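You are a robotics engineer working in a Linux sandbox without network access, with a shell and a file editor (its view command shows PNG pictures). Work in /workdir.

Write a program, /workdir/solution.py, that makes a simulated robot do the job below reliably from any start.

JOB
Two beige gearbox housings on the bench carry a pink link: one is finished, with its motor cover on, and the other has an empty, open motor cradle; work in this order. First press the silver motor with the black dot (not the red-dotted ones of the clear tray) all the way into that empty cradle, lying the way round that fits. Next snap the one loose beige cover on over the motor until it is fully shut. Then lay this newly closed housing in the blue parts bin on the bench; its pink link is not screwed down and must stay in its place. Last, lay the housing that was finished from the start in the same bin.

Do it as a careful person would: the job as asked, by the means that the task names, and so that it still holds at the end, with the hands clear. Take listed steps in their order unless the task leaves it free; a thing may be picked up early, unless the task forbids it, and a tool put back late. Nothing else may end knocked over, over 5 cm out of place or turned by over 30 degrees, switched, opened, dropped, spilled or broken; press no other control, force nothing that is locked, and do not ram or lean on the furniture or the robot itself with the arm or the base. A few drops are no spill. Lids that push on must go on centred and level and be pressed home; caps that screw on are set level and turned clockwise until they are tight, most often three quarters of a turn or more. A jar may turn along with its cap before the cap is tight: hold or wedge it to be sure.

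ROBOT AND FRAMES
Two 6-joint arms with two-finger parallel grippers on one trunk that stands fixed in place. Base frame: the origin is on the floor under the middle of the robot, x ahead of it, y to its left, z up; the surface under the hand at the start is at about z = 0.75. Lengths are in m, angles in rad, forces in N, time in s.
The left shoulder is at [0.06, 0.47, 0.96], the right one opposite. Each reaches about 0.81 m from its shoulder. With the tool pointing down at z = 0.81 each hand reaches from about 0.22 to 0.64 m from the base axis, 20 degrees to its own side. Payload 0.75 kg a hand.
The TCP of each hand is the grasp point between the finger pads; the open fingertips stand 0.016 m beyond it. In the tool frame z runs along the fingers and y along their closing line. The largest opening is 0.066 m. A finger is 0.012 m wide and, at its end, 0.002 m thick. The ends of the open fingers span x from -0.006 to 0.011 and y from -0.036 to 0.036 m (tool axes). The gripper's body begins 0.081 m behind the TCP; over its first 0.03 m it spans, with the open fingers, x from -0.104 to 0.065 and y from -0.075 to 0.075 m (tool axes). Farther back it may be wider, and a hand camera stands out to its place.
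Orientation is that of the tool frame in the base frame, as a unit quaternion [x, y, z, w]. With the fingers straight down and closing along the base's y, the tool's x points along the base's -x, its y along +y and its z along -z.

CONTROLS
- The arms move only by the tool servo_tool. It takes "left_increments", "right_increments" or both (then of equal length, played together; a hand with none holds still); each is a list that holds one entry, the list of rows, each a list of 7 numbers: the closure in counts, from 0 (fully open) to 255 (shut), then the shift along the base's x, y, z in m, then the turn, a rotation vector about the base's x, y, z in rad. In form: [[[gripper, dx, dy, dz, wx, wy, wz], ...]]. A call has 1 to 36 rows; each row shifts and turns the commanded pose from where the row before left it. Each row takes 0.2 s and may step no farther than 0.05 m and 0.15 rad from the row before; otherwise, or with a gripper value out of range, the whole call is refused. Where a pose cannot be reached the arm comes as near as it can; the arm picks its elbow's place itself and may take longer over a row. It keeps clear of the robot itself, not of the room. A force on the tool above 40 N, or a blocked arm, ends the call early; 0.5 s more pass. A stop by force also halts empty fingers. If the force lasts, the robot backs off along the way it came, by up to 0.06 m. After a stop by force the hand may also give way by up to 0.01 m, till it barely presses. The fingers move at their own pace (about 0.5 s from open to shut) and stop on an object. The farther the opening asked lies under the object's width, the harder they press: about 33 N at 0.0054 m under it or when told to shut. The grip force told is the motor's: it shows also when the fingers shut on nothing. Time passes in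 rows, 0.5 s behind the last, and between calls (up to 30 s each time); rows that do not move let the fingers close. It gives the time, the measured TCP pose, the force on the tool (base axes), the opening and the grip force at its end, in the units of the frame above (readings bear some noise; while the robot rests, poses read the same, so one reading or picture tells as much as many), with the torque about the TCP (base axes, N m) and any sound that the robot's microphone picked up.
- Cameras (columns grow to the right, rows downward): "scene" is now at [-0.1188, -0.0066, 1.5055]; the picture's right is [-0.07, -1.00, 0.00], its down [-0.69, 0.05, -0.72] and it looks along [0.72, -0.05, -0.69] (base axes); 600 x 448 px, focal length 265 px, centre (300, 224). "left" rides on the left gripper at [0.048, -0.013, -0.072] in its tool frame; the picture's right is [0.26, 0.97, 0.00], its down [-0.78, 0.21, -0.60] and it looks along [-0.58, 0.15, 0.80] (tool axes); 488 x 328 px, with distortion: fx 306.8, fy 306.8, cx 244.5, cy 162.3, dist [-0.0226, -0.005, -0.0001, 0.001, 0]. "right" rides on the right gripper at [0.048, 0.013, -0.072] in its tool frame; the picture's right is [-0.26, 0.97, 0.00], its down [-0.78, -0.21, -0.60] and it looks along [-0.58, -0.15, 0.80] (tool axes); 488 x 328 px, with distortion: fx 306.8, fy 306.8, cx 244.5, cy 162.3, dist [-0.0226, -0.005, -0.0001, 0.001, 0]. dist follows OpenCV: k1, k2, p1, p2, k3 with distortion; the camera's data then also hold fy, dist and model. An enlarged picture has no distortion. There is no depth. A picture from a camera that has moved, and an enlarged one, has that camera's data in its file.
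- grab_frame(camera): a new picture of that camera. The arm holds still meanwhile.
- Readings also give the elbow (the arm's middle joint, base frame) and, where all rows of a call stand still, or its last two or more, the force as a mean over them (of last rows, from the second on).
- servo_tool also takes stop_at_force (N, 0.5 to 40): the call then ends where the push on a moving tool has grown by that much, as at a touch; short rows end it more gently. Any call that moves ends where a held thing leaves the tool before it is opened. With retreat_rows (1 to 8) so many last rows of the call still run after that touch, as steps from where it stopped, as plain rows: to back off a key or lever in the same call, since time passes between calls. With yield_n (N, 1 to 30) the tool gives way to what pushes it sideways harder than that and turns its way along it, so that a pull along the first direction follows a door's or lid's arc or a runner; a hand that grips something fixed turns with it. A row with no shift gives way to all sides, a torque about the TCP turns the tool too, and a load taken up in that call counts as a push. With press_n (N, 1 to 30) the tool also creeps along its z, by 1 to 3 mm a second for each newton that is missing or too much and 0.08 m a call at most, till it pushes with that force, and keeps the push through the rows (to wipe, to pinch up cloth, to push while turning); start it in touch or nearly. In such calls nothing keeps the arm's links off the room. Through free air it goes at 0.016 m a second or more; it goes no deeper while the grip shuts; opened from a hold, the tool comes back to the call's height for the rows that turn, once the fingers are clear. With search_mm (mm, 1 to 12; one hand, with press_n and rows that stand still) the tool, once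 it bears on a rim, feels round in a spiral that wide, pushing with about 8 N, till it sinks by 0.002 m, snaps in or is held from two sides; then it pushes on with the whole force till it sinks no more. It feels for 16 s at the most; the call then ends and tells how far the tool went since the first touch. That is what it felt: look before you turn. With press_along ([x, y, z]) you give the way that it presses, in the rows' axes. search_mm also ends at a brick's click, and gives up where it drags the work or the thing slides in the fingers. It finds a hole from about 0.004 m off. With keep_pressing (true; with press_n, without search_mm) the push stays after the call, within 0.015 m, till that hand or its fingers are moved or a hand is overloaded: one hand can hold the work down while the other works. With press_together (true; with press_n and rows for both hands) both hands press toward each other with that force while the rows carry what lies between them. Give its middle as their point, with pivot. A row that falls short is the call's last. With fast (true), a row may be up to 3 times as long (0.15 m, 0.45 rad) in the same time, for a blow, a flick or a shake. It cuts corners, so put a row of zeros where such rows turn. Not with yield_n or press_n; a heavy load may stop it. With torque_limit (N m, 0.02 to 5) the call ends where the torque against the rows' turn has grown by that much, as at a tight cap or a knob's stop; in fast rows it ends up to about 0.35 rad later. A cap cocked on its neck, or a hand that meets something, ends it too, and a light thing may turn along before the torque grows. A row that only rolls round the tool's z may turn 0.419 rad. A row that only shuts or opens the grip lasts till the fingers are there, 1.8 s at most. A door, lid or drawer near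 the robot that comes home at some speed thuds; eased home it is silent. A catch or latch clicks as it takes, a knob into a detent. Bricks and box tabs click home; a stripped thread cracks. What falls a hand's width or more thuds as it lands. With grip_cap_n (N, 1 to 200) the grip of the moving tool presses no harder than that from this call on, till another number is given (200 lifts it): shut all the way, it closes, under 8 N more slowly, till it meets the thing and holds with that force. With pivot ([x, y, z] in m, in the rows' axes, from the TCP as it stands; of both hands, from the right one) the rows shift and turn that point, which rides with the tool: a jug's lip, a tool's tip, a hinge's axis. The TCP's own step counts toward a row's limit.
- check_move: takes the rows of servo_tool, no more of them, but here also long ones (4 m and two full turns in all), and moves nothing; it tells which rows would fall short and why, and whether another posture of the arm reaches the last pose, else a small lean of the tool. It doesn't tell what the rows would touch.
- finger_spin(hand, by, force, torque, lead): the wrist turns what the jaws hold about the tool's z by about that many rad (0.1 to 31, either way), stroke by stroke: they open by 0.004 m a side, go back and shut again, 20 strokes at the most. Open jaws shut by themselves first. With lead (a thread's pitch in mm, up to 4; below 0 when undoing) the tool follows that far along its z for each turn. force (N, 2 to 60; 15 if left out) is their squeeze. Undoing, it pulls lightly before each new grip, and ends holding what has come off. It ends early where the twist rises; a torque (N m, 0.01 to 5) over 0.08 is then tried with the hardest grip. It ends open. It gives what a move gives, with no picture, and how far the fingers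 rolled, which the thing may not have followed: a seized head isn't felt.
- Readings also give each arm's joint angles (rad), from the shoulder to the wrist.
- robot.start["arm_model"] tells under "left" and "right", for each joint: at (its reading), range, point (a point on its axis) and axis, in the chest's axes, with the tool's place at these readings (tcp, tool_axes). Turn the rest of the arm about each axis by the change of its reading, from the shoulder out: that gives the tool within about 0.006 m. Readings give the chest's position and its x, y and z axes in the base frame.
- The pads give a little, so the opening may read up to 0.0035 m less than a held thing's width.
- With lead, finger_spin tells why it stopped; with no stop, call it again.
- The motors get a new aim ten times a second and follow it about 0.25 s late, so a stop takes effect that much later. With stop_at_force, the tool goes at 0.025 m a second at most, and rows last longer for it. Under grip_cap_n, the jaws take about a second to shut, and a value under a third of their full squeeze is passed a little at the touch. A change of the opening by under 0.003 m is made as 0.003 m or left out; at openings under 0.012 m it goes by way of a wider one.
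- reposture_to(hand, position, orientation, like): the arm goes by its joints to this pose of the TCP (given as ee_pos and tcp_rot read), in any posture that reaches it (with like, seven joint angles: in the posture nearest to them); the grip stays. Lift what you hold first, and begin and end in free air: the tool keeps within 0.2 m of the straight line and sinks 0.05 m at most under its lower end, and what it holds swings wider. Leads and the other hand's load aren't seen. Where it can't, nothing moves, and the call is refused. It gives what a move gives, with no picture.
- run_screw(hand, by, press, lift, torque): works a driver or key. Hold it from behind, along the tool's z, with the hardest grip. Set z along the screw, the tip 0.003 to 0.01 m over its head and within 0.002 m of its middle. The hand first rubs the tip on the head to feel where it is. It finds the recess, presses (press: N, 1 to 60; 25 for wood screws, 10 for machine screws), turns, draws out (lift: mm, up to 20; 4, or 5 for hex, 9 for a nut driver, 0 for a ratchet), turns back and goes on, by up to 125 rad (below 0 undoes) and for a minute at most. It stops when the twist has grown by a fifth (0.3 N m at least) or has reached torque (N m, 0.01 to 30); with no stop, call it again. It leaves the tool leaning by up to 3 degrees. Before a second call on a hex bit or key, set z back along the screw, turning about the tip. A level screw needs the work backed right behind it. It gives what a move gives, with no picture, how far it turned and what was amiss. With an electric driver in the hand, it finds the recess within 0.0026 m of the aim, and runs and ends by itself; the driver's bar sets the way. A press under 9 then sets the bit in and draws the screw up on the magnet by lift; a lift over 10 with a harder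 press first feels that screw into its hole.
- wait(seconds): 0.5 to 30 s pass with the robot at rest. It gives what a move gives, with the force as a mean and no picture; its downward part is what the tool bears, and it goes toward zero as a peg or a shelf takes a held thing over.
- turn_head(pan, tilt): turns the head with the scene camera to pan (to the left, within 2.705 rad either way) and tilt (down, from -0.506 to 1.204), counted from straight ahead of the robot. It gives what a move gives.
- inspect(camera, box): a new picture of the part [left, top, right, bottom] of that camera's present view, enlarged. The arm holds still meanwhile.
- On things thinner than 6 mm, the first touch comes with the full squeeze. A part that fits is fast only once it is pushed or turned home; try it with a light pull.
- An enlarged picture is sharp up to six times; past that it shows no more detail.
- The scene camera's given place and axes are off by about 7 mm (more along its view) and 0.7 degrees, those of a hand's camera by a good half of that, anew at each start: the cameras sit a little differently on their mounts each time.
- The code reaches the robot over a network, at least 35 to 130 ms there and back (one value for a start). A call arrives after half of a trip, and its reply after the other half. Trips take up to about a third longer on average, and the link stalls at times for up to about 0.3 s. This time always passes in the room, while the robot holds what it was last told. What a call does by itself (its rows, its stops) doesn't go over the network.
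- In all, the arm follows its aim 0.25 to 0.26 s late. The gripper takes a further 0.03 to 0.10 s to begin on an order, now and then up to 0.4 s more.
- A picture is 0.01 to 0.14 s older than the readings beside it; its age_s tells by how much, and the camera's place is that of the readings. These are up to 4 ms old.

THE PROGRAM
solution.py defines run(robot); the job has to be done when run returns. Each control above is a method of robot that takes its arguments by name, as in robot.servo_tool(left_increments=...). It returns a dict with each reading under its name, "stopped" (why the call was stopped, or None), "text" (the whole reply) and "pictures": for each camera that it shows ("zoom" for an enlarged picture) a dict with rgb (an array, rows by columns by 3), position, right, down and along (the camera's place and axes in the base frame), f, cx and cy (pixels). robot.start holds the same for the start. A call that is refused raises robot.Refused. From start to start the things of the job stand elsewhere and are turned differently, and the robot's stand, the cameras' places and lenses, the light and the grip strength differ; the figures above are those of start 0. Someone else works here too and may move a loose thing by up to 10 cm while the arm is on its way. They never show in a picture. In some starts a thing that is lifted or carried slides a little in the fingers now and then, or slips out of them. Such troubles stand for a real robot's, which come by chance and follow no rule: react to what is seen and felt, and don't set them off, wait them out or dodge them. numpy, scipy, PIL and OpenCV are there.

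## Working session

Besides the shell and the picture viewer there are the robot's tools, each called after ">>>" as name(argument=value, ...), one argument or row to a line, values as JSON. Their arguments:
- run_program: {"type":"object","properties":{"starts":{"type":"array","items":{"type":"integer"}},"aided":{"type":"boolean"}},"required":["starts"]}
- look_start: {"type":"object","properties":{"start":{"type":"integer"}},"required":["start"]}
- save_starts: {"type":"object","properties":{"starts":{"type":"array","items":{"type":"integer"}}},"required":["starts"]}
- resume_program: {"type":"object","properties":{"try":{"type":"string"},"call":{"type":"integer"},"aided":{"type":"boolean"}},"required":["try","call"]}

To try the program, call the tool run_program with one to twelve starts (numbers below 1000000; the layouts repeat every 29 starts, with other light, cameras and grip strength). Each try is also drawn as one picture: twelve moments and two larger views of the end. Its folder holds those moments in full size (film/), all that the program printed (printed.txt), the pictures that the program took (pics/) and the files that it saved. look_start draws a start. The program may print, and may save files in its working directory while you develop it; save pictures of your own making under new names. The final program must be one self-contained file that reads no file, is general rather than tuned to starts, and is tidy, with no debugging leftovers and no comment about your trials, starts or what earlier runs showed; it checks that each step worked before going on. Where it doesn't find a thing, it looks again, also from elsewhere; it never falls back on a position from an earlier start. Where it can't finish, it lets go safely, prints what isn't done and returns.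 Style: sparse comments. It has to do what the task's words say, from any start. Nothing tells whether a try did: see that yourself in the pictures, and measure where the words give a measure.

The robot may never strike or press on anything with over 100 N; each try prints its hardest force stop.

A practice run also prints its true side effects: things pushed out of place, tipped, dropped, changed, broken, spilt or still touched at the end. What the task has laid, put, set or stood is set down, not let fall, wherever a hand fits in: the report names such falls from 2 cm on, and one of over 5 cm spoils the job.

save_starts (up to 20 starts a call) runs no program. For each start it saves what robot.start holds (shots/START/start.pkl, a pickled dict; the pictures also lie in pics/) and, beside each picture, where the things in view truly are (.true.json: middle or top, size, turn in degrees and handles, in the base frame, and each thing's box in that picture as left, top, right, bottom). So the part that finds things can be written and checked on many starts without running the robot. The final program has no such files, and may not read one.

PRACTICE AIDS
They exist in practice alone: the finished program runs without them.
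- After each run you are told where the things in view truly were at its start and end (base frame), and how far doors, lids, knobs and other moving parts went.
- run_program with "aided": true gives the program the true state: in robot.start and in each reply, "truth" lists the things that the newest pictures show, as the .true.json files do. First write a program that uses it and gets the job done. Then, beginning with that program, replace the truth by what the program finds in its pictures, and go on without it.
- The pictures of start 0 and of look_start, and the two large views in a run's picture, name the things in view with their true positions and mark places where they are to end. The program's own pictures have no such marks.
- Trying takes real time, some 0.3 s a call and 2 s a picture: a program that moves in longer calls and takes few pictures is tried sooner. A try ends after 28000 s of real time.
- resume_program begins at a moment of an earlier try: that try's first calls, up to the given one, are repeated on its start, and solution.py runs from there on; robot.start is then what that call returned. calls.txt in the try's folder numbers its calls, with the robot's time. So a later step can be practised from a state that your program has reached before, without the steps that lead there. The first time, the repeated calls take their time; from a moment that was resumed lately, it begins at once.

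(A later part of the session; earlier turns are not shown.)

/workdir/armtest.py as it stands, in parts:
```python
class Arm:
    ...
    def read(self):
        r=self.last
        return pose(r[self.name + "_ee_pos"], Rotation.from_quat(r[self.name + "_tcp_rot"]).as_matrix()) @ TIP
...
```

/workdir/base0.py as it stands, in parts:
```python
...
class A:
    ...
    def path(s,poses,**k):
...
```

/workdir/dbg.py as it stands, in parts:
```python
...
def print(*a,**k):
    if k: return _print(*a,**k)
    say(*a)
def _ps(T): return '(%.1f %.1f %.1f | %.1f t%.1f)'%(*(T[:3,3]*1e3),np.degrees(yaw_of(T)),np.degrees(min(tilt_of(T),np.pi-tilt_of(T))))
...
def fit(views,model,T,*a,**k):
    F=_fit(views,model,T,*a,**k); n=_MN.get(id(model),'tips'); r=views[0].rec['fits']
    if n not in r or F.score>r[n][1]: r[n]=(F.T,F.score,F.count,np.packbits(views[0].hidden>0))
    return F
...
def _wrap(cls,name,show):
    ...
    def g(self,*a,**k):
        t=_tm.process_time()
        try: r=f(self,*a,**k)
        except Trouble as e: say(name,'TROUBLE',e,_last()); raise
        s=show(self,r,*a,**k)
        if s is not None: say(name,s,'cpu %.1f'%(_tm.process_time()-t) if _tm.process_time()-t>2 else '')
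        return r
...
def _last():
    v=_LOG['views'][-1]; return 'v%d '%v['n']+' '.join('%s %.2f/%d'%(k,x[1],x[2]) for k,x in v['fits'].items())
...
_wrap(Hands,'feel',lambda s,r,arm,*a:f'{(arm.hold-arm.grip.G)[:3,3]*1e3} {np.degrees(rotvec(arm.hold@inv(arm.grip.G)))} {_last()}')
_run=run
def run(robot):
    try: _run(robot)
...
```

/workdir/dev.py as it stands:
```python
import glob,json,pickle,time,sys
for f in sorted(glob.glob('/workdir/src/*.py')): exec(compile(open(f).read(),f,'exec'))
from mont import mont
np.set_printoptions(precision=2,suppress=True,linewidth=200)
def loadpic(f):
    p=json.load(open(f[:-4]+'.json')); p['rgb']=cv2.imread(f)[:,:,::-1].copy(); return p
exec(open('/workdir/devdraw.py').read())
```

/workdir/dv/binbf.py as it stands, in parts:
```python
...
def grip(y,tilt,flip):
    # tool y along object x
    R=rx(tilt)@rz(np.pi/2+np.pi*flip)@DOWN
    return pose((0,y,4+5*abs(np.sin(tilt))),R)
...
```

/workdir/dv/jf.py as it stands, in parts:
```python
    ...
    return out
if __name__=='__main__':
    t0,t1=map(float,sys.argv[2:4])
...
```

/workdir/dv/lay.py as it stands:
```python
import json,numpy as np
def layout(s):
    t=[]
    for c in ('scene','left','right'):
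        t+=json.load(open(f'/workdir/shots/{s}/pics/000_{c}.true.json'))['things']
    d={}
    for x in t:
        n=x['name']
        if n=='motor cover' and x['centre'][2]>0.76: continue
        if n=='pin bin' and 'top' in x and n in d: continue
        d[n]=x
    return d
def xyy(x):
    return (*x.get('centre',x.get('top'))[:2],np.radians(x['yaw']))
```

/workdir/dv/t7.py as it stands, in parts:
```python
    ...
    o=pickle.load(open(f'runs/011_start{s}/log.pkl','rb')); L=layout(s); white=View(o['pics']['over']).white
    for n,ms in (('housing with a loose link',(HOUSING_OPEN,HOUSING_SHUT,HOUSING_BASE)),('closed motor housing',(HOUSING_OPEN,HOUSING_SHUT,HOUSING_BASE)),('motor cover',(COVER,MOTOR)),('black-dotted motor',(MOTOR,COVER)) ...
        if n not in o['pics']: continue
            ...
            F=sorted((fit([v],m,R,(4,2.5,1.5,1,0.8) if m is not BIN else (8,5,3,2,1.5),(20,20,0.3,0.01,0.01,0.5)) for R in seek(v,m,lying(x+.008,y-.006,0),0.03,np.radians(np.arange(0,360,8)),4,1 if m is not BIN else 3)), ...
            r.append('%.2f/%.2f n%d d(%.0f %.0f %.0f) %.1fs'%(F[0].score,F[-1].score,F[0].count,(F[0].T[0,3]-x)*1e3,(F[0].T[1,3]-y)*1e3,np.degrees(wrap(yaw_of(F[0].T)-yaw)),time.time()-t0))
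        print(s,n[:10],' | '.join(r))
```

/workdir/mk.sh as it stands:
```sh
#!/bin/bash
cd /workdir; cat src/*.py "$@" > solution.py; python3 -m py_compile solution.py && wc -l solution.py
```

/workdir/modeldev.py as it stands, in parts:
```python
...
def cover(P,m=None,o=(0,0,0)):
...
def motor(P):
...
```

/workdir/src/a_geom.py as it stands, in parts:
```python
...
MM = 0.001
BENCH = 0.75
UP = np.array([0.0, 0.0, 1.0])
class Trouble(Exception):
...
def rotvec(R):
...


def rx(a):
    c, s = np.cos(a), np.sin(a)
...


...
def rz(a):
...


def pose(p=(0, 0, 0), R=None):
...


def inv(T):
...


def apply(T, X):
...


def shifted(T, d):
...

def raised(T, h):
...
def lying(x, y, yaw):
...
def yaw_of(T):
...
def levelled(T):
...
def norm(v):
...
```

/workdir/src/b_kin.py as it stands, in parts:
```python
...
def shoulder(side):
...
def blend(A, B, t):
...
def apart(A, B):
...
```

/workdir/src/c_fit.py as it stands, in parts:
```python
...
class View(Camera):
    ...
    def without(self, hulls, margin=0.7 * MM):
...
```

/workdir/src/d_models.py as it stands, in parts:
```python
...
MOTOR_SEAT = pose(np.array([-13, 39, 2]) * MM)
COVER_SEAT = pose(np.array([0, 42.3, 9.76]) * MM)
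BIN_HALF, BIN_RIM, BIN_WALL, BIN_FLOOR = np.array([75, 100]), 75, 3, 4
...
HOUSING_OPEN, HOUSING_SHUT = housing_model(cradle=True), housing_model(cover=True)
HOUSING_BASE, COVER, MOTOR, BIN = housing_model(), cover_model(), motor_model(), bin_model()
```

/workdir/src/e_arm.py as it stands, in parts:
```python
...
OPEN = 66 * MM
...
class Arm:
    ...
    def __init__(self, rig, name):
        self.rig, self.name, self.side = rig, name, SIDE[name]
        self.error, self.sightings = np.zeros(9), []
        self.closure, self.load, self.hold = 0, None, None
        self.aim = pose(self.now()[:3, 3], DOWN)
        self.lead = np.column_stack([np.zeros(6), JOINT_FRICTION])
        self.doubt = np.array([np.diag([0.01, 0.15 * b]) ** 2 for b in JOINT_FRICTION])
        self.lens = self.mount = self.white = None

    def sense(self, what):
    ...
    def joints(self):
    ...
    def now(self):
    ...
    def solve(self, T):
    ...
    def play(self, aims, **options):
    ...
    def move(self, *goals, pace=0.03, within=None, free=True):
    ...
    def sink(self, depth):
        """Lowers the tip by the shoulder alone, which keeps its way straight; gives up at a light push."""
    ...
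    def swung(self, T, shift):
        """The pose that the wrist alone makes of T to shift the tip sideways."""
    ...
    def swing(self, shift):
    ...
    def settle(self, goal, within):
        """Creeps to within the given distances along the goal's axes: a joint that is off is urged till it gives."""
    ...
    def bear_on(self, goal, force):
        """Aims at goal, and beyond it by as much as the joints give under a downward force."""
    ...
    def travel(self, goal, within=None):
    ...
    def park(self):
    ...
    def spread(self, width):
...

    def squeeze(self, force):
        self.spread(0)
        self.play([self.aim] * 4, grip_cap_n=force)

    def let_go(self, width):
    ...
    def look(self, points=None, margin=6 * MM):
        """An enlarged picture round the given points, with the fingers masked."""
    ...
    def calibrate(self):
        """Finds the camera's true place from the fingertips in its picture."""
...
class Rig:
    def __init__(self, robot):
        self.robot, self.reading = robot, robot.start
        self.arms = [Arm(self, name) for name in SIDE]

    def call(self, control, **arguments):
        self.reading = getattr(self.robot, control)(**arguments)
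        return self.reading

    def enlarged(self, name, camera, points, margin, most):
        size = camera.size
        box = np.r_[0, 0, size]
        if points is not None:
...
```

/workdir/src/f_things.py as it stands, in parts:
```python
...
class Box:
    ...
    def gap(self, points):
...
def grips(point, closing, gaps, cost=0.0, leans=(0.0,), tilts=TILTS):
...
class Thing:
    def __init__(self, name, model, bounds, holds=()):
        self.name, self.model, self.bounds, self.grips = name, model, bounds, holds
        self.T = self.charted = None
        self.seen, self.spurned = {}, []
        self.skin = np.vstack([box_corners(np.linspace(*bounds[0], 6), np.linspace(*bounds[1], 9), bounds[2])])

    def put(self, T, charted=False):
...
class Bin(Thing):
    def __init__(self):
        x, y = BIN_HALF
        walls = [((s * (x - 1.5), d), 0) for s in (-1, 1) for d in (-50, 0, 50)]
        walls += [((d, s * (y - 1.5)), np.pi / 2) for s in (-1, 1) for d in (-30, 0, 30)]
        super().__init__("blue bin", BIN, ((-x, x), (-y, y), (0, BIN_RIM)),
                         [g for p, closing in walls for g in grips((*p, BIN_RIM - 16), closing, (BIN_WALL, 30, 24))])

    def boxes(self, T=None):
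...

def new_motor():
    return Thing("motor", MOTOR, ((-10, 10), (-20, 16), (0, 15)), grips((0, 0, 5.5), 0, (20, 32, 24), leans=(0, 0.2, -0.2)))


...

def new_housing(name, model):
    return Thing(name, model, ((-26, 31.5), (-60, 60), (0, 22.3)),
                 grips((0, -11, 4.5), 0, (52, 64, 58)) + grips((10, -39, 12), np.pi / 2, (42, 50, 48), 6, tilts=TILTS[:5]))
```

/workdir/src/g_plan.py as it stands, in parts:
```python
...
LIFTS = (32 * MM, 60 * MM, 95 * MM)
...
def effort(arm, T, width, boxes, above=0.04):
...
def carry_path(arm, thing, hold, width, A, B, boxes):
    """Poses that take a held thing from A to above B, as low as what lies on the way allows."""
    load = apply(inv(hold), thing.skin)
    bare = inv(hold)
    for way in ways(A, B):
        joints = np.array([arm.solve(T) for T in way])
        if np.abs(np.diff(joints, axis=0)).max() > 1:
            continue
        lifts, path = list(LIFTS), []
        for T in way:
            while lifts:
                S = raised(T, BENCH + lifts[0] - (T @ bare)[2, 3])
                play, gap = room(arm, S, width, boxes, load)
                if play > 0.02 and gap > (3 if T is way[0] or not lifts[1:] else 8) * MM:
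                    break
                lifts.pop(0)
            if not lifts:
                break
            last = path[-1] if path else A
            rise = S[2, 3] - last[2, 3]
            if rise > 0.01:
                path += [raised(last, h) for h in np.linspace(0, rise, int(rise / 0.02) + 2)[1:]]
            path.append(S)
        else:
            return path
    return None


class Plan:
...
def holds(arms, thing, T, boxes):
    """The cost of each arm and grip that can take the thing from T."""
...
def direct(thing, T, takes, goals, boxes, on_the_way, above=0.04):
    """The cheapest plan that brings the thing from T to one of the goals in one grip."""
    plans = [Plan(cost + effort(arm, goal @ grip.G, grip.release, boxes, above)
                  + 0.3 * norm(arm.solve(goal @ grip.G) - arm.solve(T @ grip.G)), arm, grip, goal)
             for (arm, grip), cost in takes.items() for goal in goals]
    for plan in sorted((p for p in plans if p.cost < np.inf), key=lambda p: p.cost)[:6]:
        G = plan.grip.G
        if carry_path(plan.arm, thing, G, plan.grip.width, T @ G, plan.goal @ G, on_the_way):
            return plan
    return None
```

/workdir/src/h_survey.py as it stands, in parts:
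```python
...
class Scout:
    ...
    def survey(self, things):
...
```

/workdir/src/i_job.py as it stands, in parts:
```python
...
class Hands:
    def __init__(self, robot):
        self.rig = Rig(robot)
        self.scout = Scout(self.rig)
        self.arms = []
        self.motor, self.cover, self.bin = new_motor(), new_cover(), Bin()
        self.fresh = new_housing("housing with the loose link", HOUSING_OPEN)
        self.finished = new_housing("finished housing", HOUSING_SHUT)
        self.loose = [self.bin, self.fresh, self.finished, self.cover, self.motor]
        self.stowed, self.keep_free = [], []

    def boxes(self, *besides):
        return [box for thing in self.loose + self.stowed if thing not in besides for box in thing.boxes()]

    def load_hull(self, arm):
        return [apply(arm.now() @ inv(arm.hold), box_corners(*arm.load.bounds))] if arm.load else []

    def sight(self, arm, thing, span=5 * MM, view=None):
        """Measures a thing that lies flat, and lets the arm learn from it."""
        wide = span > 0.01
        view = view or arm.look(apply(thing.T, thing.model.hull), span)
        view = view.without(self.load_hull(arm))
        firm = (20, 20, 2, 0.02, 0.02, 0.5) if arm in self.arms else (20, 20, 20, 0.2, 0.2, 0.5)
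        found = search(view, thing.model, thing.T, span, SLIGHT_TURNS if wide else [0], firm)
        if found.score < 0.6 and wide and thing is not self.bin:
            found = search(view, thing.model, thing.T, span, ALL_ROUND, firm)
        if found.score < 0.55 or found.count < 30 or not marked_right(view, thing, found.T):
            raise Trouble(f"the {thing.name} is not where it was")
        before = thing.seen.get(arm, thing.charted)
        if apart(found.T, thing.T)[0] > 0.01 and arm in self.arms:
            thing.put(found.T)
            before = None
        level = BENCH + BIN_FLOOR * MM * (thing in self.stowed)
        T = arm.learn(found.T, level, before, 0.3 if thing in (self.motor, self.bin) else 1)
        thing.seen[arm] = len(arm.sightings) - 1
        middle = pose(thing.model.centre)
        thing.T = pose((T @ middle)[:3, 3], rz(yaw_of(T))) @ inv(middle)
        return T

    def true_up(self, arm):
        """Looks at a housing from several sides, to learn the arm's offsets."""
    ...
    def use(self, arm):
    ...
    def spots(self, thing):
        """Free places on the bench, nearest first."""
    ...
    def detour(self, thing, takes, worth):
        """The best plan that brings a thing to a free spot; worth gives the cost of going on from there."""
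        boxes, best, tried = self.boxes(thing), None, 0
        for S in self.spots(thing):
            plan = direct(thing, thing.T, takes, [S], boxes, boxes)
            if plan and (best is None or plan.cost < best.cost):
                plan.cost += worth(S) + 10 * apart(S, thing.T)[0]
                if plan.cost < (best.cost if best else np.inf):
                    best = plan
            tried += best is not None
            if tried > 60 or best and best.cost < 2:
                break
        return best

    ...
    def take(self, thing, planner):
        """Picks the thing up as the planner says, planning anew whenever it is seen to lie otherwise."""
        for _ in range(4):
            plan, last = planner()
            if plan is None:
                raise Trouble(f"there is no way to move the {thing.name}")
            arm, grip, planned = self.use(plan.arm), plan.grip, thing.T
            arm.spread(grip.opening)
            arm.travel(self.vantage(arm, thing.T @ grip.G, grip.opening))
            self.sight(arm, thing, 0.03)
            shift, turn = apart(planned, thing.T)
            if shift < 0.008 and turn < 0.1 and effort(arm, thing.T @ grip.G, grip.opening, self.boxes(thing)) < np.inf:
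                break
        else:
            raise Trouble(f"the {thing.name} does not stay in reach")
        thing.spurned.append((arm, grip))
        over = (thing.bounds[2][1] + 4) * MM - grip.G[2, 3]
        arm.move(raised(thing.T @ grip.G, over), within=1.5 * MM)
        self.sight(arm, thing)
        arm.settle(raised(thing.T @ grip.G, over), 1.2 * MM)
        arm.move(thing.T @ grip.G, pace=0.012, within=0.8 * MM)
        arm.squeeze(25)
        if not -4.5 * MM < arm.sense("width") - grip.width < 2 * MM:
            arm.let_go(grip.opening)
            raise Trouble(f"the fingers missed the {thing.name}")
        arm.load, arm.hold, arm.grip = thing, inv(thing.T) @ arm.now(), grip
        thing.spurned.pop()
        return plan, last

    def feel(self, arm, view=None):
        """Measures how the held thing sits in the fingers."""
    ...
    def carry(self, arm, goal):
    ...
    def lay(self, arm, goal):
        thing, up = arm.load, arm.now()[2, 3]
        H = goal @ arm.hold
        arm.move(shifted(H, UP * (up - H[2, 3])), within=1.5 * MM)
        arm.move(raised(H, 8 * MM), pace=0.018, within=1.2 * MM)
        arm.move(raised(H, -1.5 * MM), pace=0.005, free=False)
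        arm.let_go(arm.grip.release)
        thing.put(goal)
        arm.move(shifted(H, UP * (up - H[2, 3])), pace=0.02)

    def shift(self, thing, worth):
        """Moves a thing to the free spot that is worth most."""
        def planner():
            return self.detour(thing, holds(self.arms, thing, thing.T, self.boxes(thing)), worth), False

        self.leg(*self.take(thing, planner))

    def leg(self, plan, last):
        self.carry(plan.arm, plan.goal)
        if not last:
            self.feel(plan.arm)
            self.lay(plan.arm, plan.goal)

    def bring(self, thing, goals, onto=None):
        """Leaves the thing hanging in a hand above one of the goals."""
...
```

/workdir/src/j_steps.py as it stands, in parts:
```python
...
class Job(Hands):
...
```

```bash
cd /workdir && cp -r src src_bak1 && python3 - <<'E'
import re
def sub(f,a,b,n=1):
    s=open(f).read(); assert s.count(a)>=1,(f,a); open(f,'w').write(s.replace(a,b) if n==0 else s.replace(a,b,n))

# --- arm / rig
sub('src/e_arm.py','''        self.robot, self.reading = robot, robot.start
        self.arms''','''        self.robot, self.reading, self.snaps = robot, robot.start, 0
        self.arms''')
sub('src/e_arm.py','''        self.reading = getattr(self.robot, control)(**arguments)
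        return self.reading''','''        try:
            self.reading = getattr(self.robot, control)(**arguments)
        except self.robot.Refused as refusal:
            raise Trouble(f"{control} was refused: {refusal}")
        self.snaps += "snap" in str(self.reading.get("heard"))
        return self.reading''')
sub('src/e_arm.py','self.closure, self.load, self.hold = 0, None, None','self.closure, self.load, self.hold, self.grip = 0, None, None, None')

# --- things
sub('src/f_things.py','''    def __init__(self, name, model, bounds, holds=()):
        self.name, self.model, self.bounds, self.grips = name, model, bounds, holds
''','''    def __init__(self, name, model, bounds, holds, force=25):
        self.name, self.model, self.bounds, self.grips, self.force = name, model, bounds, holds, force
''')
sub('src/f_things.py','''        walls = [((s * (x - 1.5), d), 0) for s in (-1, 1) for d in (-50, 0, 50)]
        walls += [((d, s * (y - 1.5)), np.pi / 2) for s in (-1, 1) for d in (-30, 0, 30)]
        super().__init__("blue bin", BIN, ((-x, x), (-y, y), (0, BIN_RIM)),
                         [g for p, closing in walls for g in grips((*p, BIN_RIM - 16), closing, (BIN_WALL, 30, 24))])
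''','''        walls = [((s * (x - 1.5), 0), 0) for s in (-1, 1)] + [((0, s * (y - 1.5)), np.pi / 2) for s in (-1, 1)]
        super().__init__("blue bin", BIN, ((-x, x), (-y, y), (0, BIN_RIM)),
                         [g for p, closing in walls for g in grips((*p, BIN_RIM - 16), closing, (BIN_WALL, 30, 24))], 8)
''')

# --- planning
sub('src/g_plan.py','''        lifts, path = list(LIFTS), []
''','''        lifts, path = [h for h in LIFTS if BENCH + h > (A @ bare)[2, 3] - 0.02 or h == LIFTS[-1]], []
''')
sub('src/g_plan.py','''"""The cheapest plan that brings the thing from T to one of the goals in one grip."""''','''"""The cheapest plan that brings the thing from T to one of an arm's goals in one grip."""''')
sub('src/g_plan.py','for (arm, grip), cost in takes.items() for goal in goals]','for (arm, grip), cost in takes.items() for goal in goals(arm)]')
sub('src/i_job.py','plan = direct(thing, thing.T, takes, [S], boxes, boxes)','plan = direct(thing, thing.T, takes, lambda arm: [S], boxes, boxes)')
sub('src/i_job.py','arm.squeeze(25)','arm.squeeze(thing.force)')
E
cat > dv/plan.py <<'E'
import sys; sys.path.insert(0,'/workdir')
from dev import *
exec(open('/workdir/dv/lay.py').read())
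class R: pass
def mock(s):
    st=pickle.load(open(f'/workdir/shots/{s}/start.pkl','rb')); r=R(); r.start=st
    job=Job(r); job.arms=list(job.rig.arms); d=layout(s)
    def H(k): x,y,a=xyy(d[k]); return lying(x,y,a)@pose((-0.003,0,0))
    job.fresh.put(H('housing with a loose link')); job.finished.put(H('closed motor housing'))
    job.bin.put(lying(*xyy(d['pin bin']))); job.motor.put(lying(*xyy(d['black-dotted motor']))); job.cover.put(lying(*xyy(d['motor cover'])))
    class C:
        def bare(self,*a): return True
    job.scout.chart=C()
    return job
def slots(B,v,turns): return [B@pose(np.array([u,35*v,BIN_FLOOR])*MM,rz(t*np.pi/2)) for t in turns for u in (-4,0,4)]
if __name__=='__main__':
  for s in range(29):
    job=mock(s); out=[]
    for pull in (0,0.03,0.06,0.09,0.12,0.15):
        B=shifted(job.bin.T,(-pull,0,0)); bx=job.bin.boxes(B); o=[]
        for v in (1,-1):
            for arm in job.arms:
                o.append(min([c for S in slots(B,v,[v]) for c in [g.cost+effort(arm,S@g.G,g.release,bx,LIFTS[-1]) for g in job.fresh.grips]]))
        out.append('%2.0f %2.0f/%2.0f %2.0f'%tuple(np.minimum(o,99)))
    near=[c for (a,g),c in holds(job.arms,job.bin,job.bin.T,[]).items() if (job.bin.T[:3,:3]@g.G[:3,3])[0]<-0.06]
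    print('%2d'%s,'%.0f %4.0f %4.0f'%(*job.bin.T[:2,3]*1e3,np.degrees(yaw_of(job.bin.T))),' | '.join(out),' wall %.1f'%min(near+[99]))
E
time python3 dv/plan.py
```

```text
 0 619   84   -8 99 99/99 99 | 99 10/99 99 | 99  6/99 10 | 99  4/99  6 | 99  3/99  4 | 99  2/99  3  wall 5.8
 1 520  -10   90 10 10/99 99 |  6  6/99 99 |  4  4/ 8 99 |  3  3/ 5  9 |  2  2/ 4  6 |  2  2/ 2  4  wall 1.2
 2 570   89  -87 99 99/99  5 | 99 99/99  3 | 99  8/99  2 | 99  5/99  2 | 99  3/99  1 | 99  2/20  1  wall 0.5
 3 570  -60   90 11 99/99 99 |  6 99/99 99 |  4 99/11 99 |  3 99/ 6 99 |  2  8/ 4 99 |  1  5/ 2 99  wall 1.1
 4 575   35   11 99 99/99 99 | 99 11/99 99 | 99  6/99 99 | 99  4/ 8 99 | 99  3/ 5  9 | 99  2/ 4  6  wall 4.6
 5 555   52 -169 99 99/99 10 | 99 99/99  6 | 99 99/99  4 |  8  7/99  2 |  6  5/99  2 |  4  3/99  1  wall 2.3
 6 542   18  178 99 99/99 11 | 11 99/99  7 |  7 99/99  5 |  5  8/99  3 |  3  5/99  2 |  2  4/20  2  wall 3.0
 7 520  -10   90 10 10/99 99 |  6  6/99 99 |  4  4/ 8 99 |  3  3/ 5  9 |  2  2/ 4  6 |  2  2/ 2  4  wall 1.2
 8 570  -60   90 11 99/99 99 |  6 99/99 99 |  4 99/11 99 |  3 99/ 6 99 |  2  8/ 4 99 |  1  5/ 2 99  wall 1.1
 9 572   73  174 99 99/99  9 | 99 10/99  5 | 99  6/99  4 | 99  4/99  2 | 99  3/99  2 | 11  2/99  1  wall 1.8
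10 520  -10   90 10 10/99 99 |  6  6/99 99 |  4  4/ 8 99 |  3  3/ 5  9 |  2  2/ 4  6 |  2  2/ 2  4  wall 1.2
11 571   67  176 99 99/99  9 | 99 11/99  6 | 99  7/99  4 | 99  4/99  2 | 99  3/99  2 |  8  2/99  1  wall 2.2
12 526   79  -10 99  4/99  6 | 99  3/99  4 | 99  2/99  3 | 99  1/99  2 | 99  1/99  2 | 99  1/ 7  1  wall 0.1
13 570  -60   90 11 99/99 99 |  6 99/99 99 |  4 99/11 99 |  3 99/ 6 99 |  2  8/ 4 99 |  1  5/ 2 99  wall 1.1
14 573   22  179 99 99/99 99 | 99 99/99 11 | 12 99/99  7 |  7 99/99  5 |  5  7/99  3 |  3  5/99  2  wall 5.3
15 577   -3    5 99 99/99 99 | 99 99/12 99 | 99 20/ 7 99 | 99  7/ 5 99 | 99  5/ 3 99 |  9  3/ 2 99  wall 8.2
16 533   79 -105 99 99/99  4 | 99 99/99  2 | 99  7/99  2 | 99  4/20  1 | 12  3/ 9  1 |  8  2/ 8  1  wall 0.0
17 570  -10   90 99 99/99 99 | 99 99/99 99 |  8  8/99 99 |  5  5/99 99 |  4  4/ 7 20 |  3  2/ 4  8  wall 3.8
18 570  -60   90 11 99/99 99 |  6 99/99 99 |  4 99/11 99 |  3 99/ 6 99 |  2  8/ 4 99 |  1  5/ 2 99  wall 1.1
19 517   -6   86  9  9/99 99 |  6  5/99 99 |  4  4/ 7 99 |  3  3/ 5 10 |  2  2/ 3  6 |  2  2/ 2  4  wall 1.6
20 570  -10   90 99 99/99 99 | 99 99/99 99 |  8  8/99 99 |  5  5/99 99 |  4  4/ 7 20 |  3  2/ 4  8  wall 3.8
21 520  -60   90  5 99/99 99 |  3 99/ 7 99 |  2  9/ 4 99 |  2  6/ 3 99 |  1  4/ 2 99 |  1  3/ 1  9  wall 0.1
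22 520  -60   90  5 99/99 99 |  3 99/ 7 99 |  2  9/ 4 99 |  2  6/ 3 99 |  1  4/ 2 99 |  1  3/ 1  9  wall 0.1
23 520  -10   90 10 10/99 99 |  6  6/99 99 |  4  4/ 8 99 |  3  3/ 5  9 |  2  2/ 4  6 |  2  2/ 2  4  wall 1.2
24 520   40   90 99  5/99 99 | 99  3/99 20 |  9  2/99  7 |  6  2/12  5 |  4  1/ 7  3 |  3  1/ 5  2  wall 0.4
25 620 -110   90 99 99/99 99 |  8 99/99 99 |  5 99/99 99 |  3 99/ 8 99 |  2 99/ 5 99 |  1 99/ 3 99  wall 1.6
26 574   83  168 99 11/99  8 | 99  7/99  5 | 99  4/99  3 | 99  3/99  2 | 99  2/99  2 | 99  2/99  1  wall 1.4
27 563   77  -91 99 99/99  6 | 99 99/99  4 | 99 10/99  2 | 99  5/99  2 | 99  3/20  1 | 99  2/ 9  1  wall 0.5
28 570  -60   90 11 99/99 99 |  6 99/99 99 |  4 99/11 99 |  3 99/ 6 99 |  2  8/ 4 99 |  1  5/ 2 99  wall 1.1
real	0m8.117s
user	0m7.434s
sys	0m0.170s
```

```bash
cd /workdir && python3 - <<'E'
def sub(f,a,b,n=1):
    s=open(f).read(); assert s.count(a)>=1,(f,a); open(f,'w').write(s.replace(a,b) if n==0 else s.replace(a,b,n))
sub('src/e_arm.py','self.robot, self.reading, self.snaps = robot, robot.start, 0','self.robot, self.reading, self.snapped = robot, robot.start, False')
sub('src/e_arm.py','self.snaps += "snap"','self.snapped |= "snap"')
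s=open('src/f_things.py').read()
i=s.index('def new_motor'); j=s.index('def new_housing')
s=s[:i]+'''class Part(Thing):
    """A thing that snaps into its seat on the housing when fingertips, span mm apart, push on its top."""

    def __init__(self, name, model, bounds, holds, seat, span):
        super().__init__(name, model, bounds, holds)
        self.seat, self.pushes = seat, grips((0, 0, bounds[2][1]), 0, (span, span, span))


def new_motor():
    return Part("motor", MOTOR, ((-10, 10), (-20, 16), (0, 15)),
                grips((0, 0, 5.5), 0, (20, 32, 24), leans=(0, 0.2, -0.2)), MOTOR_SEAT, 6)


def new_cover():
    return Part("cover", COVER, ((-27.5, 27.5), (-19.5, 17.6), (0, 12.5)), grips((0, -7, 6.5), 0, (52, 64, 59)), COVER_SEAT, 26)


'''+s[j:]
open('src/f_things.py','w').write(s)

s=open('src/i_job.py').read()
i=s.index('    def shift(self, thing, worth):'); j=s.index('    def leg(')
s=s[:i]+'''    def set_down(self, arm):
        thing, boxes = arm.load, self.boxes(arm.load)
        for S in itertools.chain([levelled(thing.T)] * (thing in self.loose), self.spots(thing)):
            H = S @ arm.hold
            if effort(arm, H, arm.grip.release, boxes) < 8 and carry_path(arm, thing, arm.hold, arm.grip.width, arm.now(), H, boxes):
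                self.carry(arm, S)
                return self.lay(arm, S)
        raise Trouble(f"there is no place to put the {thing.name} down")

    def improve(self, thing, worth):
        """Moves a thing to a free spot if going on from there costs clearly less."""
        def planner():
            return self.detour(thing, holds(self.arms, thing, thing.T, self.boxes(thing)), worth), False

        cost = worth(thing.T)
        plan = planner()[0] if cost > 3 else None
        if plan and worth(plan.goal) + 2 < cost:
            self.leg(*self.take(thing, planner))

'''+s[j:]
s=s.replace('''        arm.let_go(arm.grip.release)
        thing.put(goal)
''','''        thing.put(goal)
        if thing not in self.loose:
            self.loose.append(thing)
        arm.let_go(arm.grip.release)
''')
s=s.replace('''        self.stowed, self.keep_free = [], []

    def boxes(self, *besides):
        return [box for thing in self.loose + self.stowed if thing not in besides for box in thing.boxes()]
''','''        self.keep_free = []

    def boxes(self, *besides):
        return [box for thing in self.loose if thing not in besides for box in thing.boxes()]

    def stowed(self, thing):
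        return thing is not self.bin and np.all(np.abs(apply(inv(self.bin.T), thing.T[:3, 3])[:2]) < BIN_HALF * MM)
''')
s=s.replace('BIN_FLOOR * MM * (thing in self.stowed)','BIN_FLOOR * MM * self.stowed(thing)')
s=s.replace('''        arm.move(thing.T @ grip.G, pace=0.012, within=0.8 * MM)
        arm.squeeze(thing.force)
        if not -4.5 * MM < arm.sense("width") - grip.width < 2 * MM:
            arm.let_go(grip.opening)
            raise Trouble(f"the fingers missed the {thing.name}")
        arm.load, arm.hold, arm.grip = thing, inv(thing.T) @ arm.now(), grip
        thing.spurned.pop()
        return plan, last
''','''        arm.move(thing.T @ grip.G, pace=0.012, within=0.8 * MM)
        arm.grasp(thing, grip)
        thing.spurned.pop()
        return plan, last
''')
open('src/i_job.py','w').write(s)
sub('src/e_arm.py','''    def squeeze(self, force):
        self.spread(0)
        self.play([self.aim] * 4, grip_cap_n=force)
''','''    def grasp(self, thing, grip):
        closure, self.closure, self.grip = self.closure, 255, grip
        self.play([self.aim] * 4, grip_cap_n=thing.force)
        if not self.filled():
            self.let_go(OPEN * (1 - closure / 255))
            raise Trouble(f"the fingers missed the {thing.name}")
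        self.load, self.hold = thing, inv(thing.T) @ self.now()

    def filled(self):
        return max(self.grip.width - 4.5 * MM, 1 * MM) < self.sense("width") < self.grip.width + 2 * MM
''')
E
cat > src/j_steps.py <<'E'


# ---------------------------------------------------------------- the job

RIB_TOP = 9.5 * MM
DIP = 0.125


def dip_side(arm, T):
    return np.sign((shoulder(arm.side) - T[:3, 3]) @ T[:3, 1])


def gate(arm, T):
    """Where the motor enters the cradle of a housing at T, with its end nearer the shoulder dipped."""
    return T @ MOTOR_SEAT @ pose(UP * RIB_TOP, rx(-DIP * dip_side(arm, T)))


def slots(B, side, turns):
    return [B @ pose(np.array([u, 35 * side, BIN_FLOOR]) * MM, rz(turn * np.pi / 2)) for turn in turns for u in (-4, 0, 4)]


class Job(Hands):
    def __init__(self, robot):
        super().__init__(robot)
        self.bin_home = None

    def prepare(self):
        for arm in self.rig.arms:
            if arm.mount is None:
                arm.calibrate()
        if self.scout.chart is None:
            self.scout.survey(self.loose)
        for arm in self.rig.arms:
            if arm not in self.arms:
                self.true_up(self.use(arm))

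    # ------------------------------------------------------------ motor and cover

    def entry(self, part, arm, T):
        return gate(arm, T) if part is self.motor else T @ part.seat

    def awkwardness(self, T):
        """How hard it is to fit the parts that are still loose to the housing at T."""
        boxes = self.boxes(self.fresh, self.motor, self.cover)
        return max(min([cost for arm in self.arms for (_, grip), cost in holds([arm], part, self.entry(part, arm, T), boxes).items()
                        if not grip.lean], default=np.inf) for part in (self.motor, self.cover) if part in self.loose)

    def gauge(self, arm, span=8 * MM):
        """The held part's pose relative to its seat, by sight."""
        view = arm.look(apply(arm.now() @ inv(arm.hold), arm.load.model.hull), 22 * MM)
        self.feel(arm, view)
        self.fresh.put(self.fresh.T)
        return inv(self.sight(arm, self.fresh, span, view) @ arm.load.seat) @ arm.now() @ inv(arm.hold)

    def line_up(self, arm, wanted, within):
        """Brings the held part to a pose relative to its seat, to within so many mm along the housing's axes."""
        within = np.array(within) * MM
        for attempt in range(8):
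            off = self.gauge(arm, 8 * MM if attempt else 0.025)
            miss = inv(wanted) @ off
            if np.all(np.abs(miss[:3, 3]) < 1.3 * within) and norm(rotvec(miss)) < 0.025:
                return off
            goal = arm.now() @ inv(arm.hold) @ inv(miss) @ arm.hold
            if miss[2, 3] > 6 * MM:
                arm.move(raised(goal, 1.5 * MM), pace=0.01)
            arm.settle(goal, within[[1, 0, 2]])
        raise Trouble(f"the {arm.load.name} does not come over its seat")

    def tuck_motor(self, arm):
        """Slides the motor's dipped end against the cradle's rib, then lowers the other end past the second rib."""
        for _ in range(4):
            T = self.fresh.T
            side, sinking = dip_side(arm, T), arm.sinking()
            way, drift = side * T[:3, 1], T[:3, 0] * (sinking @ T[:3, 0])
            hover = shifted(arm.swung(gate(arm, T) @ arm.hold, -3 * MM * way), -(5 * sinking + 2.5 * drift) * MM)
            off = self.line_up(arm, inv(T @ MOTOR_SEAT) @ hover @ inv(arm.hold), (0.7, 0.9, 1.2))
            arm.sink(off[2, 3] - RIB_TOP - 0.2 * MM)
            arm.swing(way * (2 * MM - side * self.gauge(arm)[1, 3]))
            arm.sink(self.gauge(arm)[2, 3] - 6.8 * MM)
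            off = self.gauge(arm)
            if off[2, 3] + 12 * MM * abs(rotvec(off)[0]) < RIB_TOP and np.abs(off[:2, 3]).max() < 1.8 * MM:
                return
            arm.move(raised(arm.now(), 0.012), pace=0.006, free=False)
        raise Trouble("the motor does not go between the cradle's ribs")

    def lower_cover(self, arm):
        sinking = arm.sinking() @ self.fresh.T[:3, :3]
        off = self.line_up(arm, pose(UP * 4 * MM - sinking * 4 * MM), (0.4, 0.4, 0.8))
        arm.sink(off[2, 3] - 4 * MM)
        self.gauge(arm)

    def leave(self, arm):
        part, H = arm.load, arm.now()
        part.put(H @ inv(arm.hold))
        self.loose.remove(part)
        arm.let_go(arm.grip.release)
        arm.move(raised(H, 0.022), pace=0.01)

    def examine(self, part):
        """Stands a hand over the seat, ready to push, and measures how the part lies on it."""
        S, boxes = self.fresh.T @ part.seat, self.boxes(self.fresh)
        arm, push = min(itertools.product(self.arms, part.pushes), key=lambda way: (
            2 * way[1].cost + effort(way[0], S @ way[1].G, 0.06, boxes) + norm(way[0].solve(S @ way[1].G) - way[0].joints())))
        self.use(arm).spread(0.06)
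        arm.travel(raised(S @ push.G, 0.022) @ pose((0.008, 0, 0)))
        hull = apply(part.T, part.model.hull)
        view = arm.look(apply(S, part.model.hull), 22 * MM)
        self.fresh.put(self.fresh.T)
        S = self.sight(arm, self.fresh, 0.012, view.without([hull], 2 * MM)) @ part.seat
        found = max((fit([view], part.model, S @ pose(UP * h * MM, rx(a)), (4, 2.5, 1.5, 0.9, 0.6, 0.5), (10, 10, 10, 0.2, 0.2, 0.2))
                     for h in (0, 3, 6, 9) for a in (0, 0.2, -0.2)), key=lambda f: f.score)
        if found.score < 0.5:
            self.loose.append(part)
            raise Trouble(f"the {part.name} is not on the housing")
        part.put(found.T)
        return arm, push, inv(S) @ found.T

    def press(self, arm, part, push, most):
        """Pushes harder step by step, till the part has snapped in and bears a firm push."""
        H = pose((part.T @ push.G)[:3, 3], (self.fresh.T @ push.G)[:3, :3])
        arm.spread(push.width)
        arm.move(raised(H, 6 * MM), within=1 * MM)
        arm.move(raised(H, 1 * MM), pace=0.004, free=False)
        for force in range(0, 24, 3):
            arm.bear_on(raised(H, -1 * MM), force)
            if arm.sense("mean force")[2] > (16 if self.rig.snapped else most):
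                break
        arm.bear_on(H, 0)
        arm.move(raised(H, 0.02), pace=0.01, free=False)

    def retake(self, arm, part):
        """Lifts a part that lies askew off the housing and puts it on the bench."""
        boxes = self.boxes(self.fresh)
        grip = min(part.grips, key=lambda g: g.cost + effort(arm, part.T @ g.G, g.release, boxes)
                   + 2 * norm(arm.solve(part.T @ g.G) - arm.joints()))
        H = shifted(part.T @ grip.G, part.T[:3, 1] * np.clip(part.T[2, 1] * 0.02, -5 * MM, 5 * MM))
        H[2, 3] = max(H[2, 3], BENCH + 15.5 * MM)
        arm.spread(grip.release + 1 * MM)
        arm.move(raised(H, 0.016), within=0.6 * MM)
        arm.move(H, pace=0.005, free=False)
        arm.grasp(part, grip)
        arm.move(raised(H, 0.025), pace=0.008, free=False)
        self.feel(arm)
        self.set_down(arm)

    def mount(self, part, enter):
        presses = 0
        for _ in range(9):
            if part in self.loose:
                self.improve(self.fresh, self.awkwardness)
                arm, _ = self.bring(part, lambda arm: [self.entry(part, arm, self.fresh.T)], self.fresh)
                self.rig.snapped, presses = False, 0
                enter(arm)
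                self.leave(arm)
            arm, push, off = self.examine(part)
            square = np.abs(off[:2, 3]).max() < 2 * MM and off[2, 3] < 3.2 * MM and norm(rotvec(off)) < 0.07
            if presses and (self.rig.snapped or presses > 1 and square and off[2, 3] < 1.2 * MM):
                return
            if self.rig.snapped or square and presses < 2:
                self.press(arm, part, push, 22 + 5 * presses)
                presses += 1
            else:
                self.retake(arm, part)
        raise Trouble(f"the {part.name} does not snap in")

    def seat_motor(self):
        self.mount(self.motor, self.tuck_motor)

    def snap_cover(self):
        self.mount(self.cover, self.lower_cover)
        self.fresh.model = HOUSING_SHUT

    # ------------------------------------------------------------ the bin

    def berths(self, B, housing):
        """Places across the floor of the bin at B. The loose link points to the wall, away from the second housing."""
        if housing is self.fresh:
            return slots(B, 1, [1]) + slots(B, -1, [-1])
        taken = self.fresh.boxes() * int(self.stowed(self.fresh))
        return [S for side in (1, -1) for S in slots(B, side, (1, -1))
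                if all(box.gap(apply(S, housing.skin)) > 5 * MM for box in taken)]

    def slide_bin(self, goal):
        """Slides the bin along the bench by its near wall."""
        def planner():
            boxes = self.boxes(self.bin)
            plans = [Plan(cost + effort(arm, goal @ grip.G, grip.release, boxes), arm, grip, goal)
                     for (arm, grip), cost in holds(self.arms, self.bin, self.bin.T, boxes).items()
                     if self.bin.T[0, :3] @ grip.G[:3, 3] < -0.05]
            return min((p for p in plans if p.cost < np.inf), key=lambda p: p.cost, default=None), True

        arm = self.take(self.bin, planner)[0].arm
        if self.bin_home is None:
            self.bin_home = levelled(self.bin.T)
        H = goal @ arm.hold
        H[2, 3] = arm.now()[2, 3]
        arm.move(H, pace=0.009, free=False)
        slide = levelled(arm.now() @ inv(arm.hold)) @ inv(levelled(self.bin.T))
        for thing in [self.bin] + [thing for thing in self.loose if self.stowed(thing)]:
            thing.put(slide @ thing.T)
        arm.let_go(arm.grip.release)
        arm.move(raised(H, 0.04), pace=0.015)
        self.sight(arm, self.bin, 0.02)
        if apart(self.bin.T, goal)[0] > 0.015:
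            raise Trouble("the bin has not come along")

    def fetch_bin(self):
        """Draws the bin nearer where the hands would not reach well into it, and clears its way first."""
        self.scout.survey(self.loose)
        housings = (self.fresh, self.finished)

        def swept(B):
            return [Box(blend(self.bin.T, B, t), self.bin.bounds) for t in np.linspace(0, 1, 4)]

        def hindrance(housing, S, B):
            if min(box.gap(apply(S, housing.skin)) for box in swept(B)) < 0.015:
                return np.inf
            return min(holds(self.arms, housing, S, self.bin.boxes(B) + self.boxes(housing, self.bin)).values(), default=np.inf)

        def cost(pull):
            B = shifted(self.bin.T, (-pull, 0, 0))
            reach = max(min(grip.cost + effort(arm, S @ grip.G, grip.release, self.bin.boxes(B), LIFTS[-1])
                            for S in slots(B, side, [side]) for arm in self.arms for grip in self.fresh.grips) for side in (1, -1))
            return reach + 20 * pull + 2 * (pull > 0) + sum(min(hindrance(h, h.T, B), 4) for h in housings)

        def onward(housing, S):
            boxes = self.bin.boxes(goal) + self.boxes(housing, self.bin)
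            plan = direct(housing, S, holds(self.arms, housing, S, boxes), lambda arm: self.berths(goal, housing), boxes, boxes, LIFTS[-1])
            return hindrance(housing, S, goal) + (plan.cost if plan else 20)

        goal = shifted(self.bin.T, (-min(np.arange(0, 0.16, 0.015), key=cost), 0, 0))
        self.keep_free = swept(goal)
        for housing in housings:
            if hindrance(housing, housing.T, goal) > 6:
                self.improve(housing, functools.partial(onward, housing))
            if hindrance(housing, housing.T, goal) == np.inf:
                raise Trouble(f"the {housing.name} is in the bin's way")
        if apart(goal, self.bin.T)[0] > 0.01:
            self.slide_bin(goal)
        self.keep_free = []

    def stow(self, housing):
        if not self.stowed(housing):
            arm, goal = self.bring(housing, lambda arm: self.berths(self.bin.T, housing))
            berth = inv(self.bin.T) @ goal
            view = arm.look()
            self.feel(arm, view)
            self.sight(arm, self.bin, 0.02, view)
            self.lay(arm, self.bin.T @ berth)
            self.sight(arm, housing, 0.012)

    def stow_fresh(self):
        self.stow(self.fresh)

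    def stow_finished(self):
        self.stow(self.finished)

    def return_bin(self):
        if self.bin_home is not None:
            self.slide_bin(self.bin_home)
        for arm in self.rig.arms:
            arm.park()

    def recover(self):
        for arm in self.rig.arms:
            if arm.load and arm.filled() and arm.load is not self.bin:
                arm.move(raised(arm.now(), 0.015), pace=0.008, free=False)
                self.set_down(arm)
            elif arm.load:
                arm.let_go(arm.grip.release)
        self.scout.survey([thing for thing in self.loose if thing.T is None or not self.stowed(thing)])


def run(robot):
    job = Job(robot)
    for step in (job.prepare, job.seat_motor, job.snap_cover, job.fetch_bin, job.stow_fresh, job.stow_finished, job.return_bin):
        for attempt in range(3):
            try:
                step()
                break
            except Trouble as trouble:
                print(trouble)
                job.recover()
        else:
            return print("not done:", step.__name__)
E
python3 - <<'E'
s=open('/workdir/dbg.py').read()
s=s.replace("_run=run\n","""def _off(o): return '%s %s'%((o[:3,3]/MM).round(1),np.degrees(rotvec(o)).round(1))
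_wrap(Job,'gauge',lambda s,r,arm,*a:f'{_off(r)} H{_ps(s.fresh.T)} {_last()}')
_wrap(Job,'line_up',lambda s,r,arm,w,*a:f'wanted {_off(w)}')
_wrap(Job,'examine',lambda s,r,p:f'{p.name} {r[0].name} {_off(r[2])} snapped={s.rig.snapped} {_last()}')
_wrap(Arm,'bear_on',lambda s,r,H,f:f'{f} {(inv(H)@s.now())[:3,3]*1e3} {s.sense("mean force")}')
_wrap(Hands,'lay',lambda s,r,arm,g:f'{arm.name} {_ps(g)}')
_wrap(Job,'slide_bin',lambda s,r,g:f'{_ps(g)} -> {_ps(s.bin.T)}')
for _n in ('retake','recover','seat_motor','snap_cover','fetch_bin','stow_fresh','stow_finished','return_bin'): _wrap(Job,_n,lambda s,r,*a:'DONE')
_run=run
""")
open('/workdir/dbg.py','w').write(s)
E
cat > dv/plan2.py <<'E'
exec(open('/workdir/dv/plan.py').read().split("if __name__")[0])
def ps(T): return '(%.0f %.0f %.0f)'%(*T[:2,3]*1e3,np.degrees(yaw_of(T)))
for s in (map(int,sys.argv[1:]) if sys.argv[1:] else range(29)):
    job=mock(s); job.loose=[job.bin,job.fresh,job.finished]; out=[]; t0=time.time()
    job.scout.survey=lambda *a:None
    def take(thing,planner):
        p,last=planner()
        if p is None: raise Trouble('no way '+thing.name)
        out.append('%s:%s %.1f t%.0f%s'%(thing.name[:3],p.arm.name[0],p.cost,np.degrees(np.arcsin(p.grip.G[2,0])),'' if last else ps(p.goal))); job.cur=thing; return p,last
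    job.take=take
    def leg(p,last): job.cur.put(p.goal)
    job.leg=leg
    def slide(goal): out.append('pull %.0f'%(apart(goal,job.bin.T)[0]*1e3)); job.bin.put(goal)
    job.slide_bin=slide
    try:
        job.fetch_bin()
        for h in (job.fresh,job.finished): job.bring(h,lambda arm:job.berths(job.bin.T,h))
    except Trouble as e: out.append('!!! '+str(e))
    print(s,' | '.join(out),'%.0fs'%(time.time()-t0),flush=True)
E
(python3 dv/plan2.py $(seq 0 14) > /tmp/a.txt & python3 dv/plan2.py $(seq 15 28) > /tmp/b.txt; wait); cat /tmp/a.txt /tmp/b.txt
```

```text
0 pull 120 | hou:r 7.1 t0(290 -50 90) | hou:l 5.8 t-7 | fin:l 8.0 t7 6s
1 hou:r 3.3 t0(370 -200 -30) | pull 150 | hou:r 2.6 t7 | fin:l 7.1 t14 8s
2 pull 150 | hou:l 8.0 t14 | fin:l 4.7 t0 1s
3 hou:r 3.6 t0(330 -200 -120) | pull 120 | hou:r 2.3 t7 | fin:r 8.2 t14 5s
4 hou:r 5.6 t0(370 -150 90) | pull 150 | hou:r 4.9 t14 | fin:l 3.3 t0 10s
5 pull 150 | hou:r 5.9 t-7 | fin:l 3.8 t0 1s
6 pull 150 | hou:r 4.6 t0 | fin:l 3.2 t0 1s
7 hou:r 3.9 t0(330 -200 90) | pull 150 | hou:r 2.6 t0 | fin:l 7.4 t14 8s
8 pull 150 | hou:r 1.9 t0 | fin:l 11.0 t0(290 100 -30) | fin:r 9.7 t-14 9s
9 pull 150 | hou:l 2.5 t0 | fin:l 4.5 t0 1s
10 hou:r 11.0 t14(290 -200 180) | pull 150 | hou:r 2.3 t0 | fin:l 7.4 t14 6s
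11 pull 150 | hou:r 8.5 t14 | fin:l 4.3 t0 1s
12 hou:l 6.6 t14 | fin:l 13.9 t20 5s
13 pull 135 | hou:r 2.5 t0 | fin:l 11.7 t0(290 100 30) | fin:r 10.6 t14 8s
14 pull 135 | hou:r 5.4 t7 | fin:l 3.9 t0 1s
15 pull 150 | hou:r 3.2 t7 | fin:l 4.6 t0 1s
16 pull 90 | hou:r 10.2 t0(290 -100 0) | hou:l 9.2 t14 | fin:l 6.1 t0 8s
17 pull 150 | hou:r 3.1 t7 | fin:l 8.6 t14 1s
18 pull 105 | hou:r 2.8 t7 | fin:l 10.8 t0(290 100 0) | fin:r 8.7 t14 5s
19 hou:r 3.1 t0(290 -150 90) | pull 150 | hou:r 2.8 t7 | fin:l 5.1 t0 8s
20 pull 105 | hou:r 5.5 t14 | fin:l 14.2 t0(290 50 0) | fin:r 12.0 t14 9s
21 pull 60 | hou:r 3.1 t7 | fin:r 12.3 t20 4s
22 hou:r 11.0 t14(290 -200 -120) | pull 105 | hou:r 2.1 t7 | fin:l 11.1 t0(290 100 -30) | fin:r 9.7 t-7 11s
23 fin:l 9.3 t0(290 200 30) | pull 150 | hou:r 2.8 t0 | fin:l 6.3 t7 11s
24 hou:r 4.6 t0(370 -150 180) | pull 150 | hou:r 3.9 t7 | fin:l 6.7 t0 10s
25 pull 90 | hou:r 4.0 t7 | fin:r 13.6 t14 6s
26 pull 120 | hou:r 5.3 t0(290 -50 60) | hou:l 4.1 t-7 | fin:l 4.9 t0 4s
27 pull 150 | hou:r 9.5 t20 | fin:l 3.6 t0 4s
28 pull 90 | hou:r 3.2 t7 | fin:r 9.6 t14 5s
```

```bash
cd /workdir && sed -i 's/return reach + 20 \* pull/return reach + 30 * pull/' src/j_steps.py && ./mk.sh dbg.py
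```

```text
1692 solution.py
```

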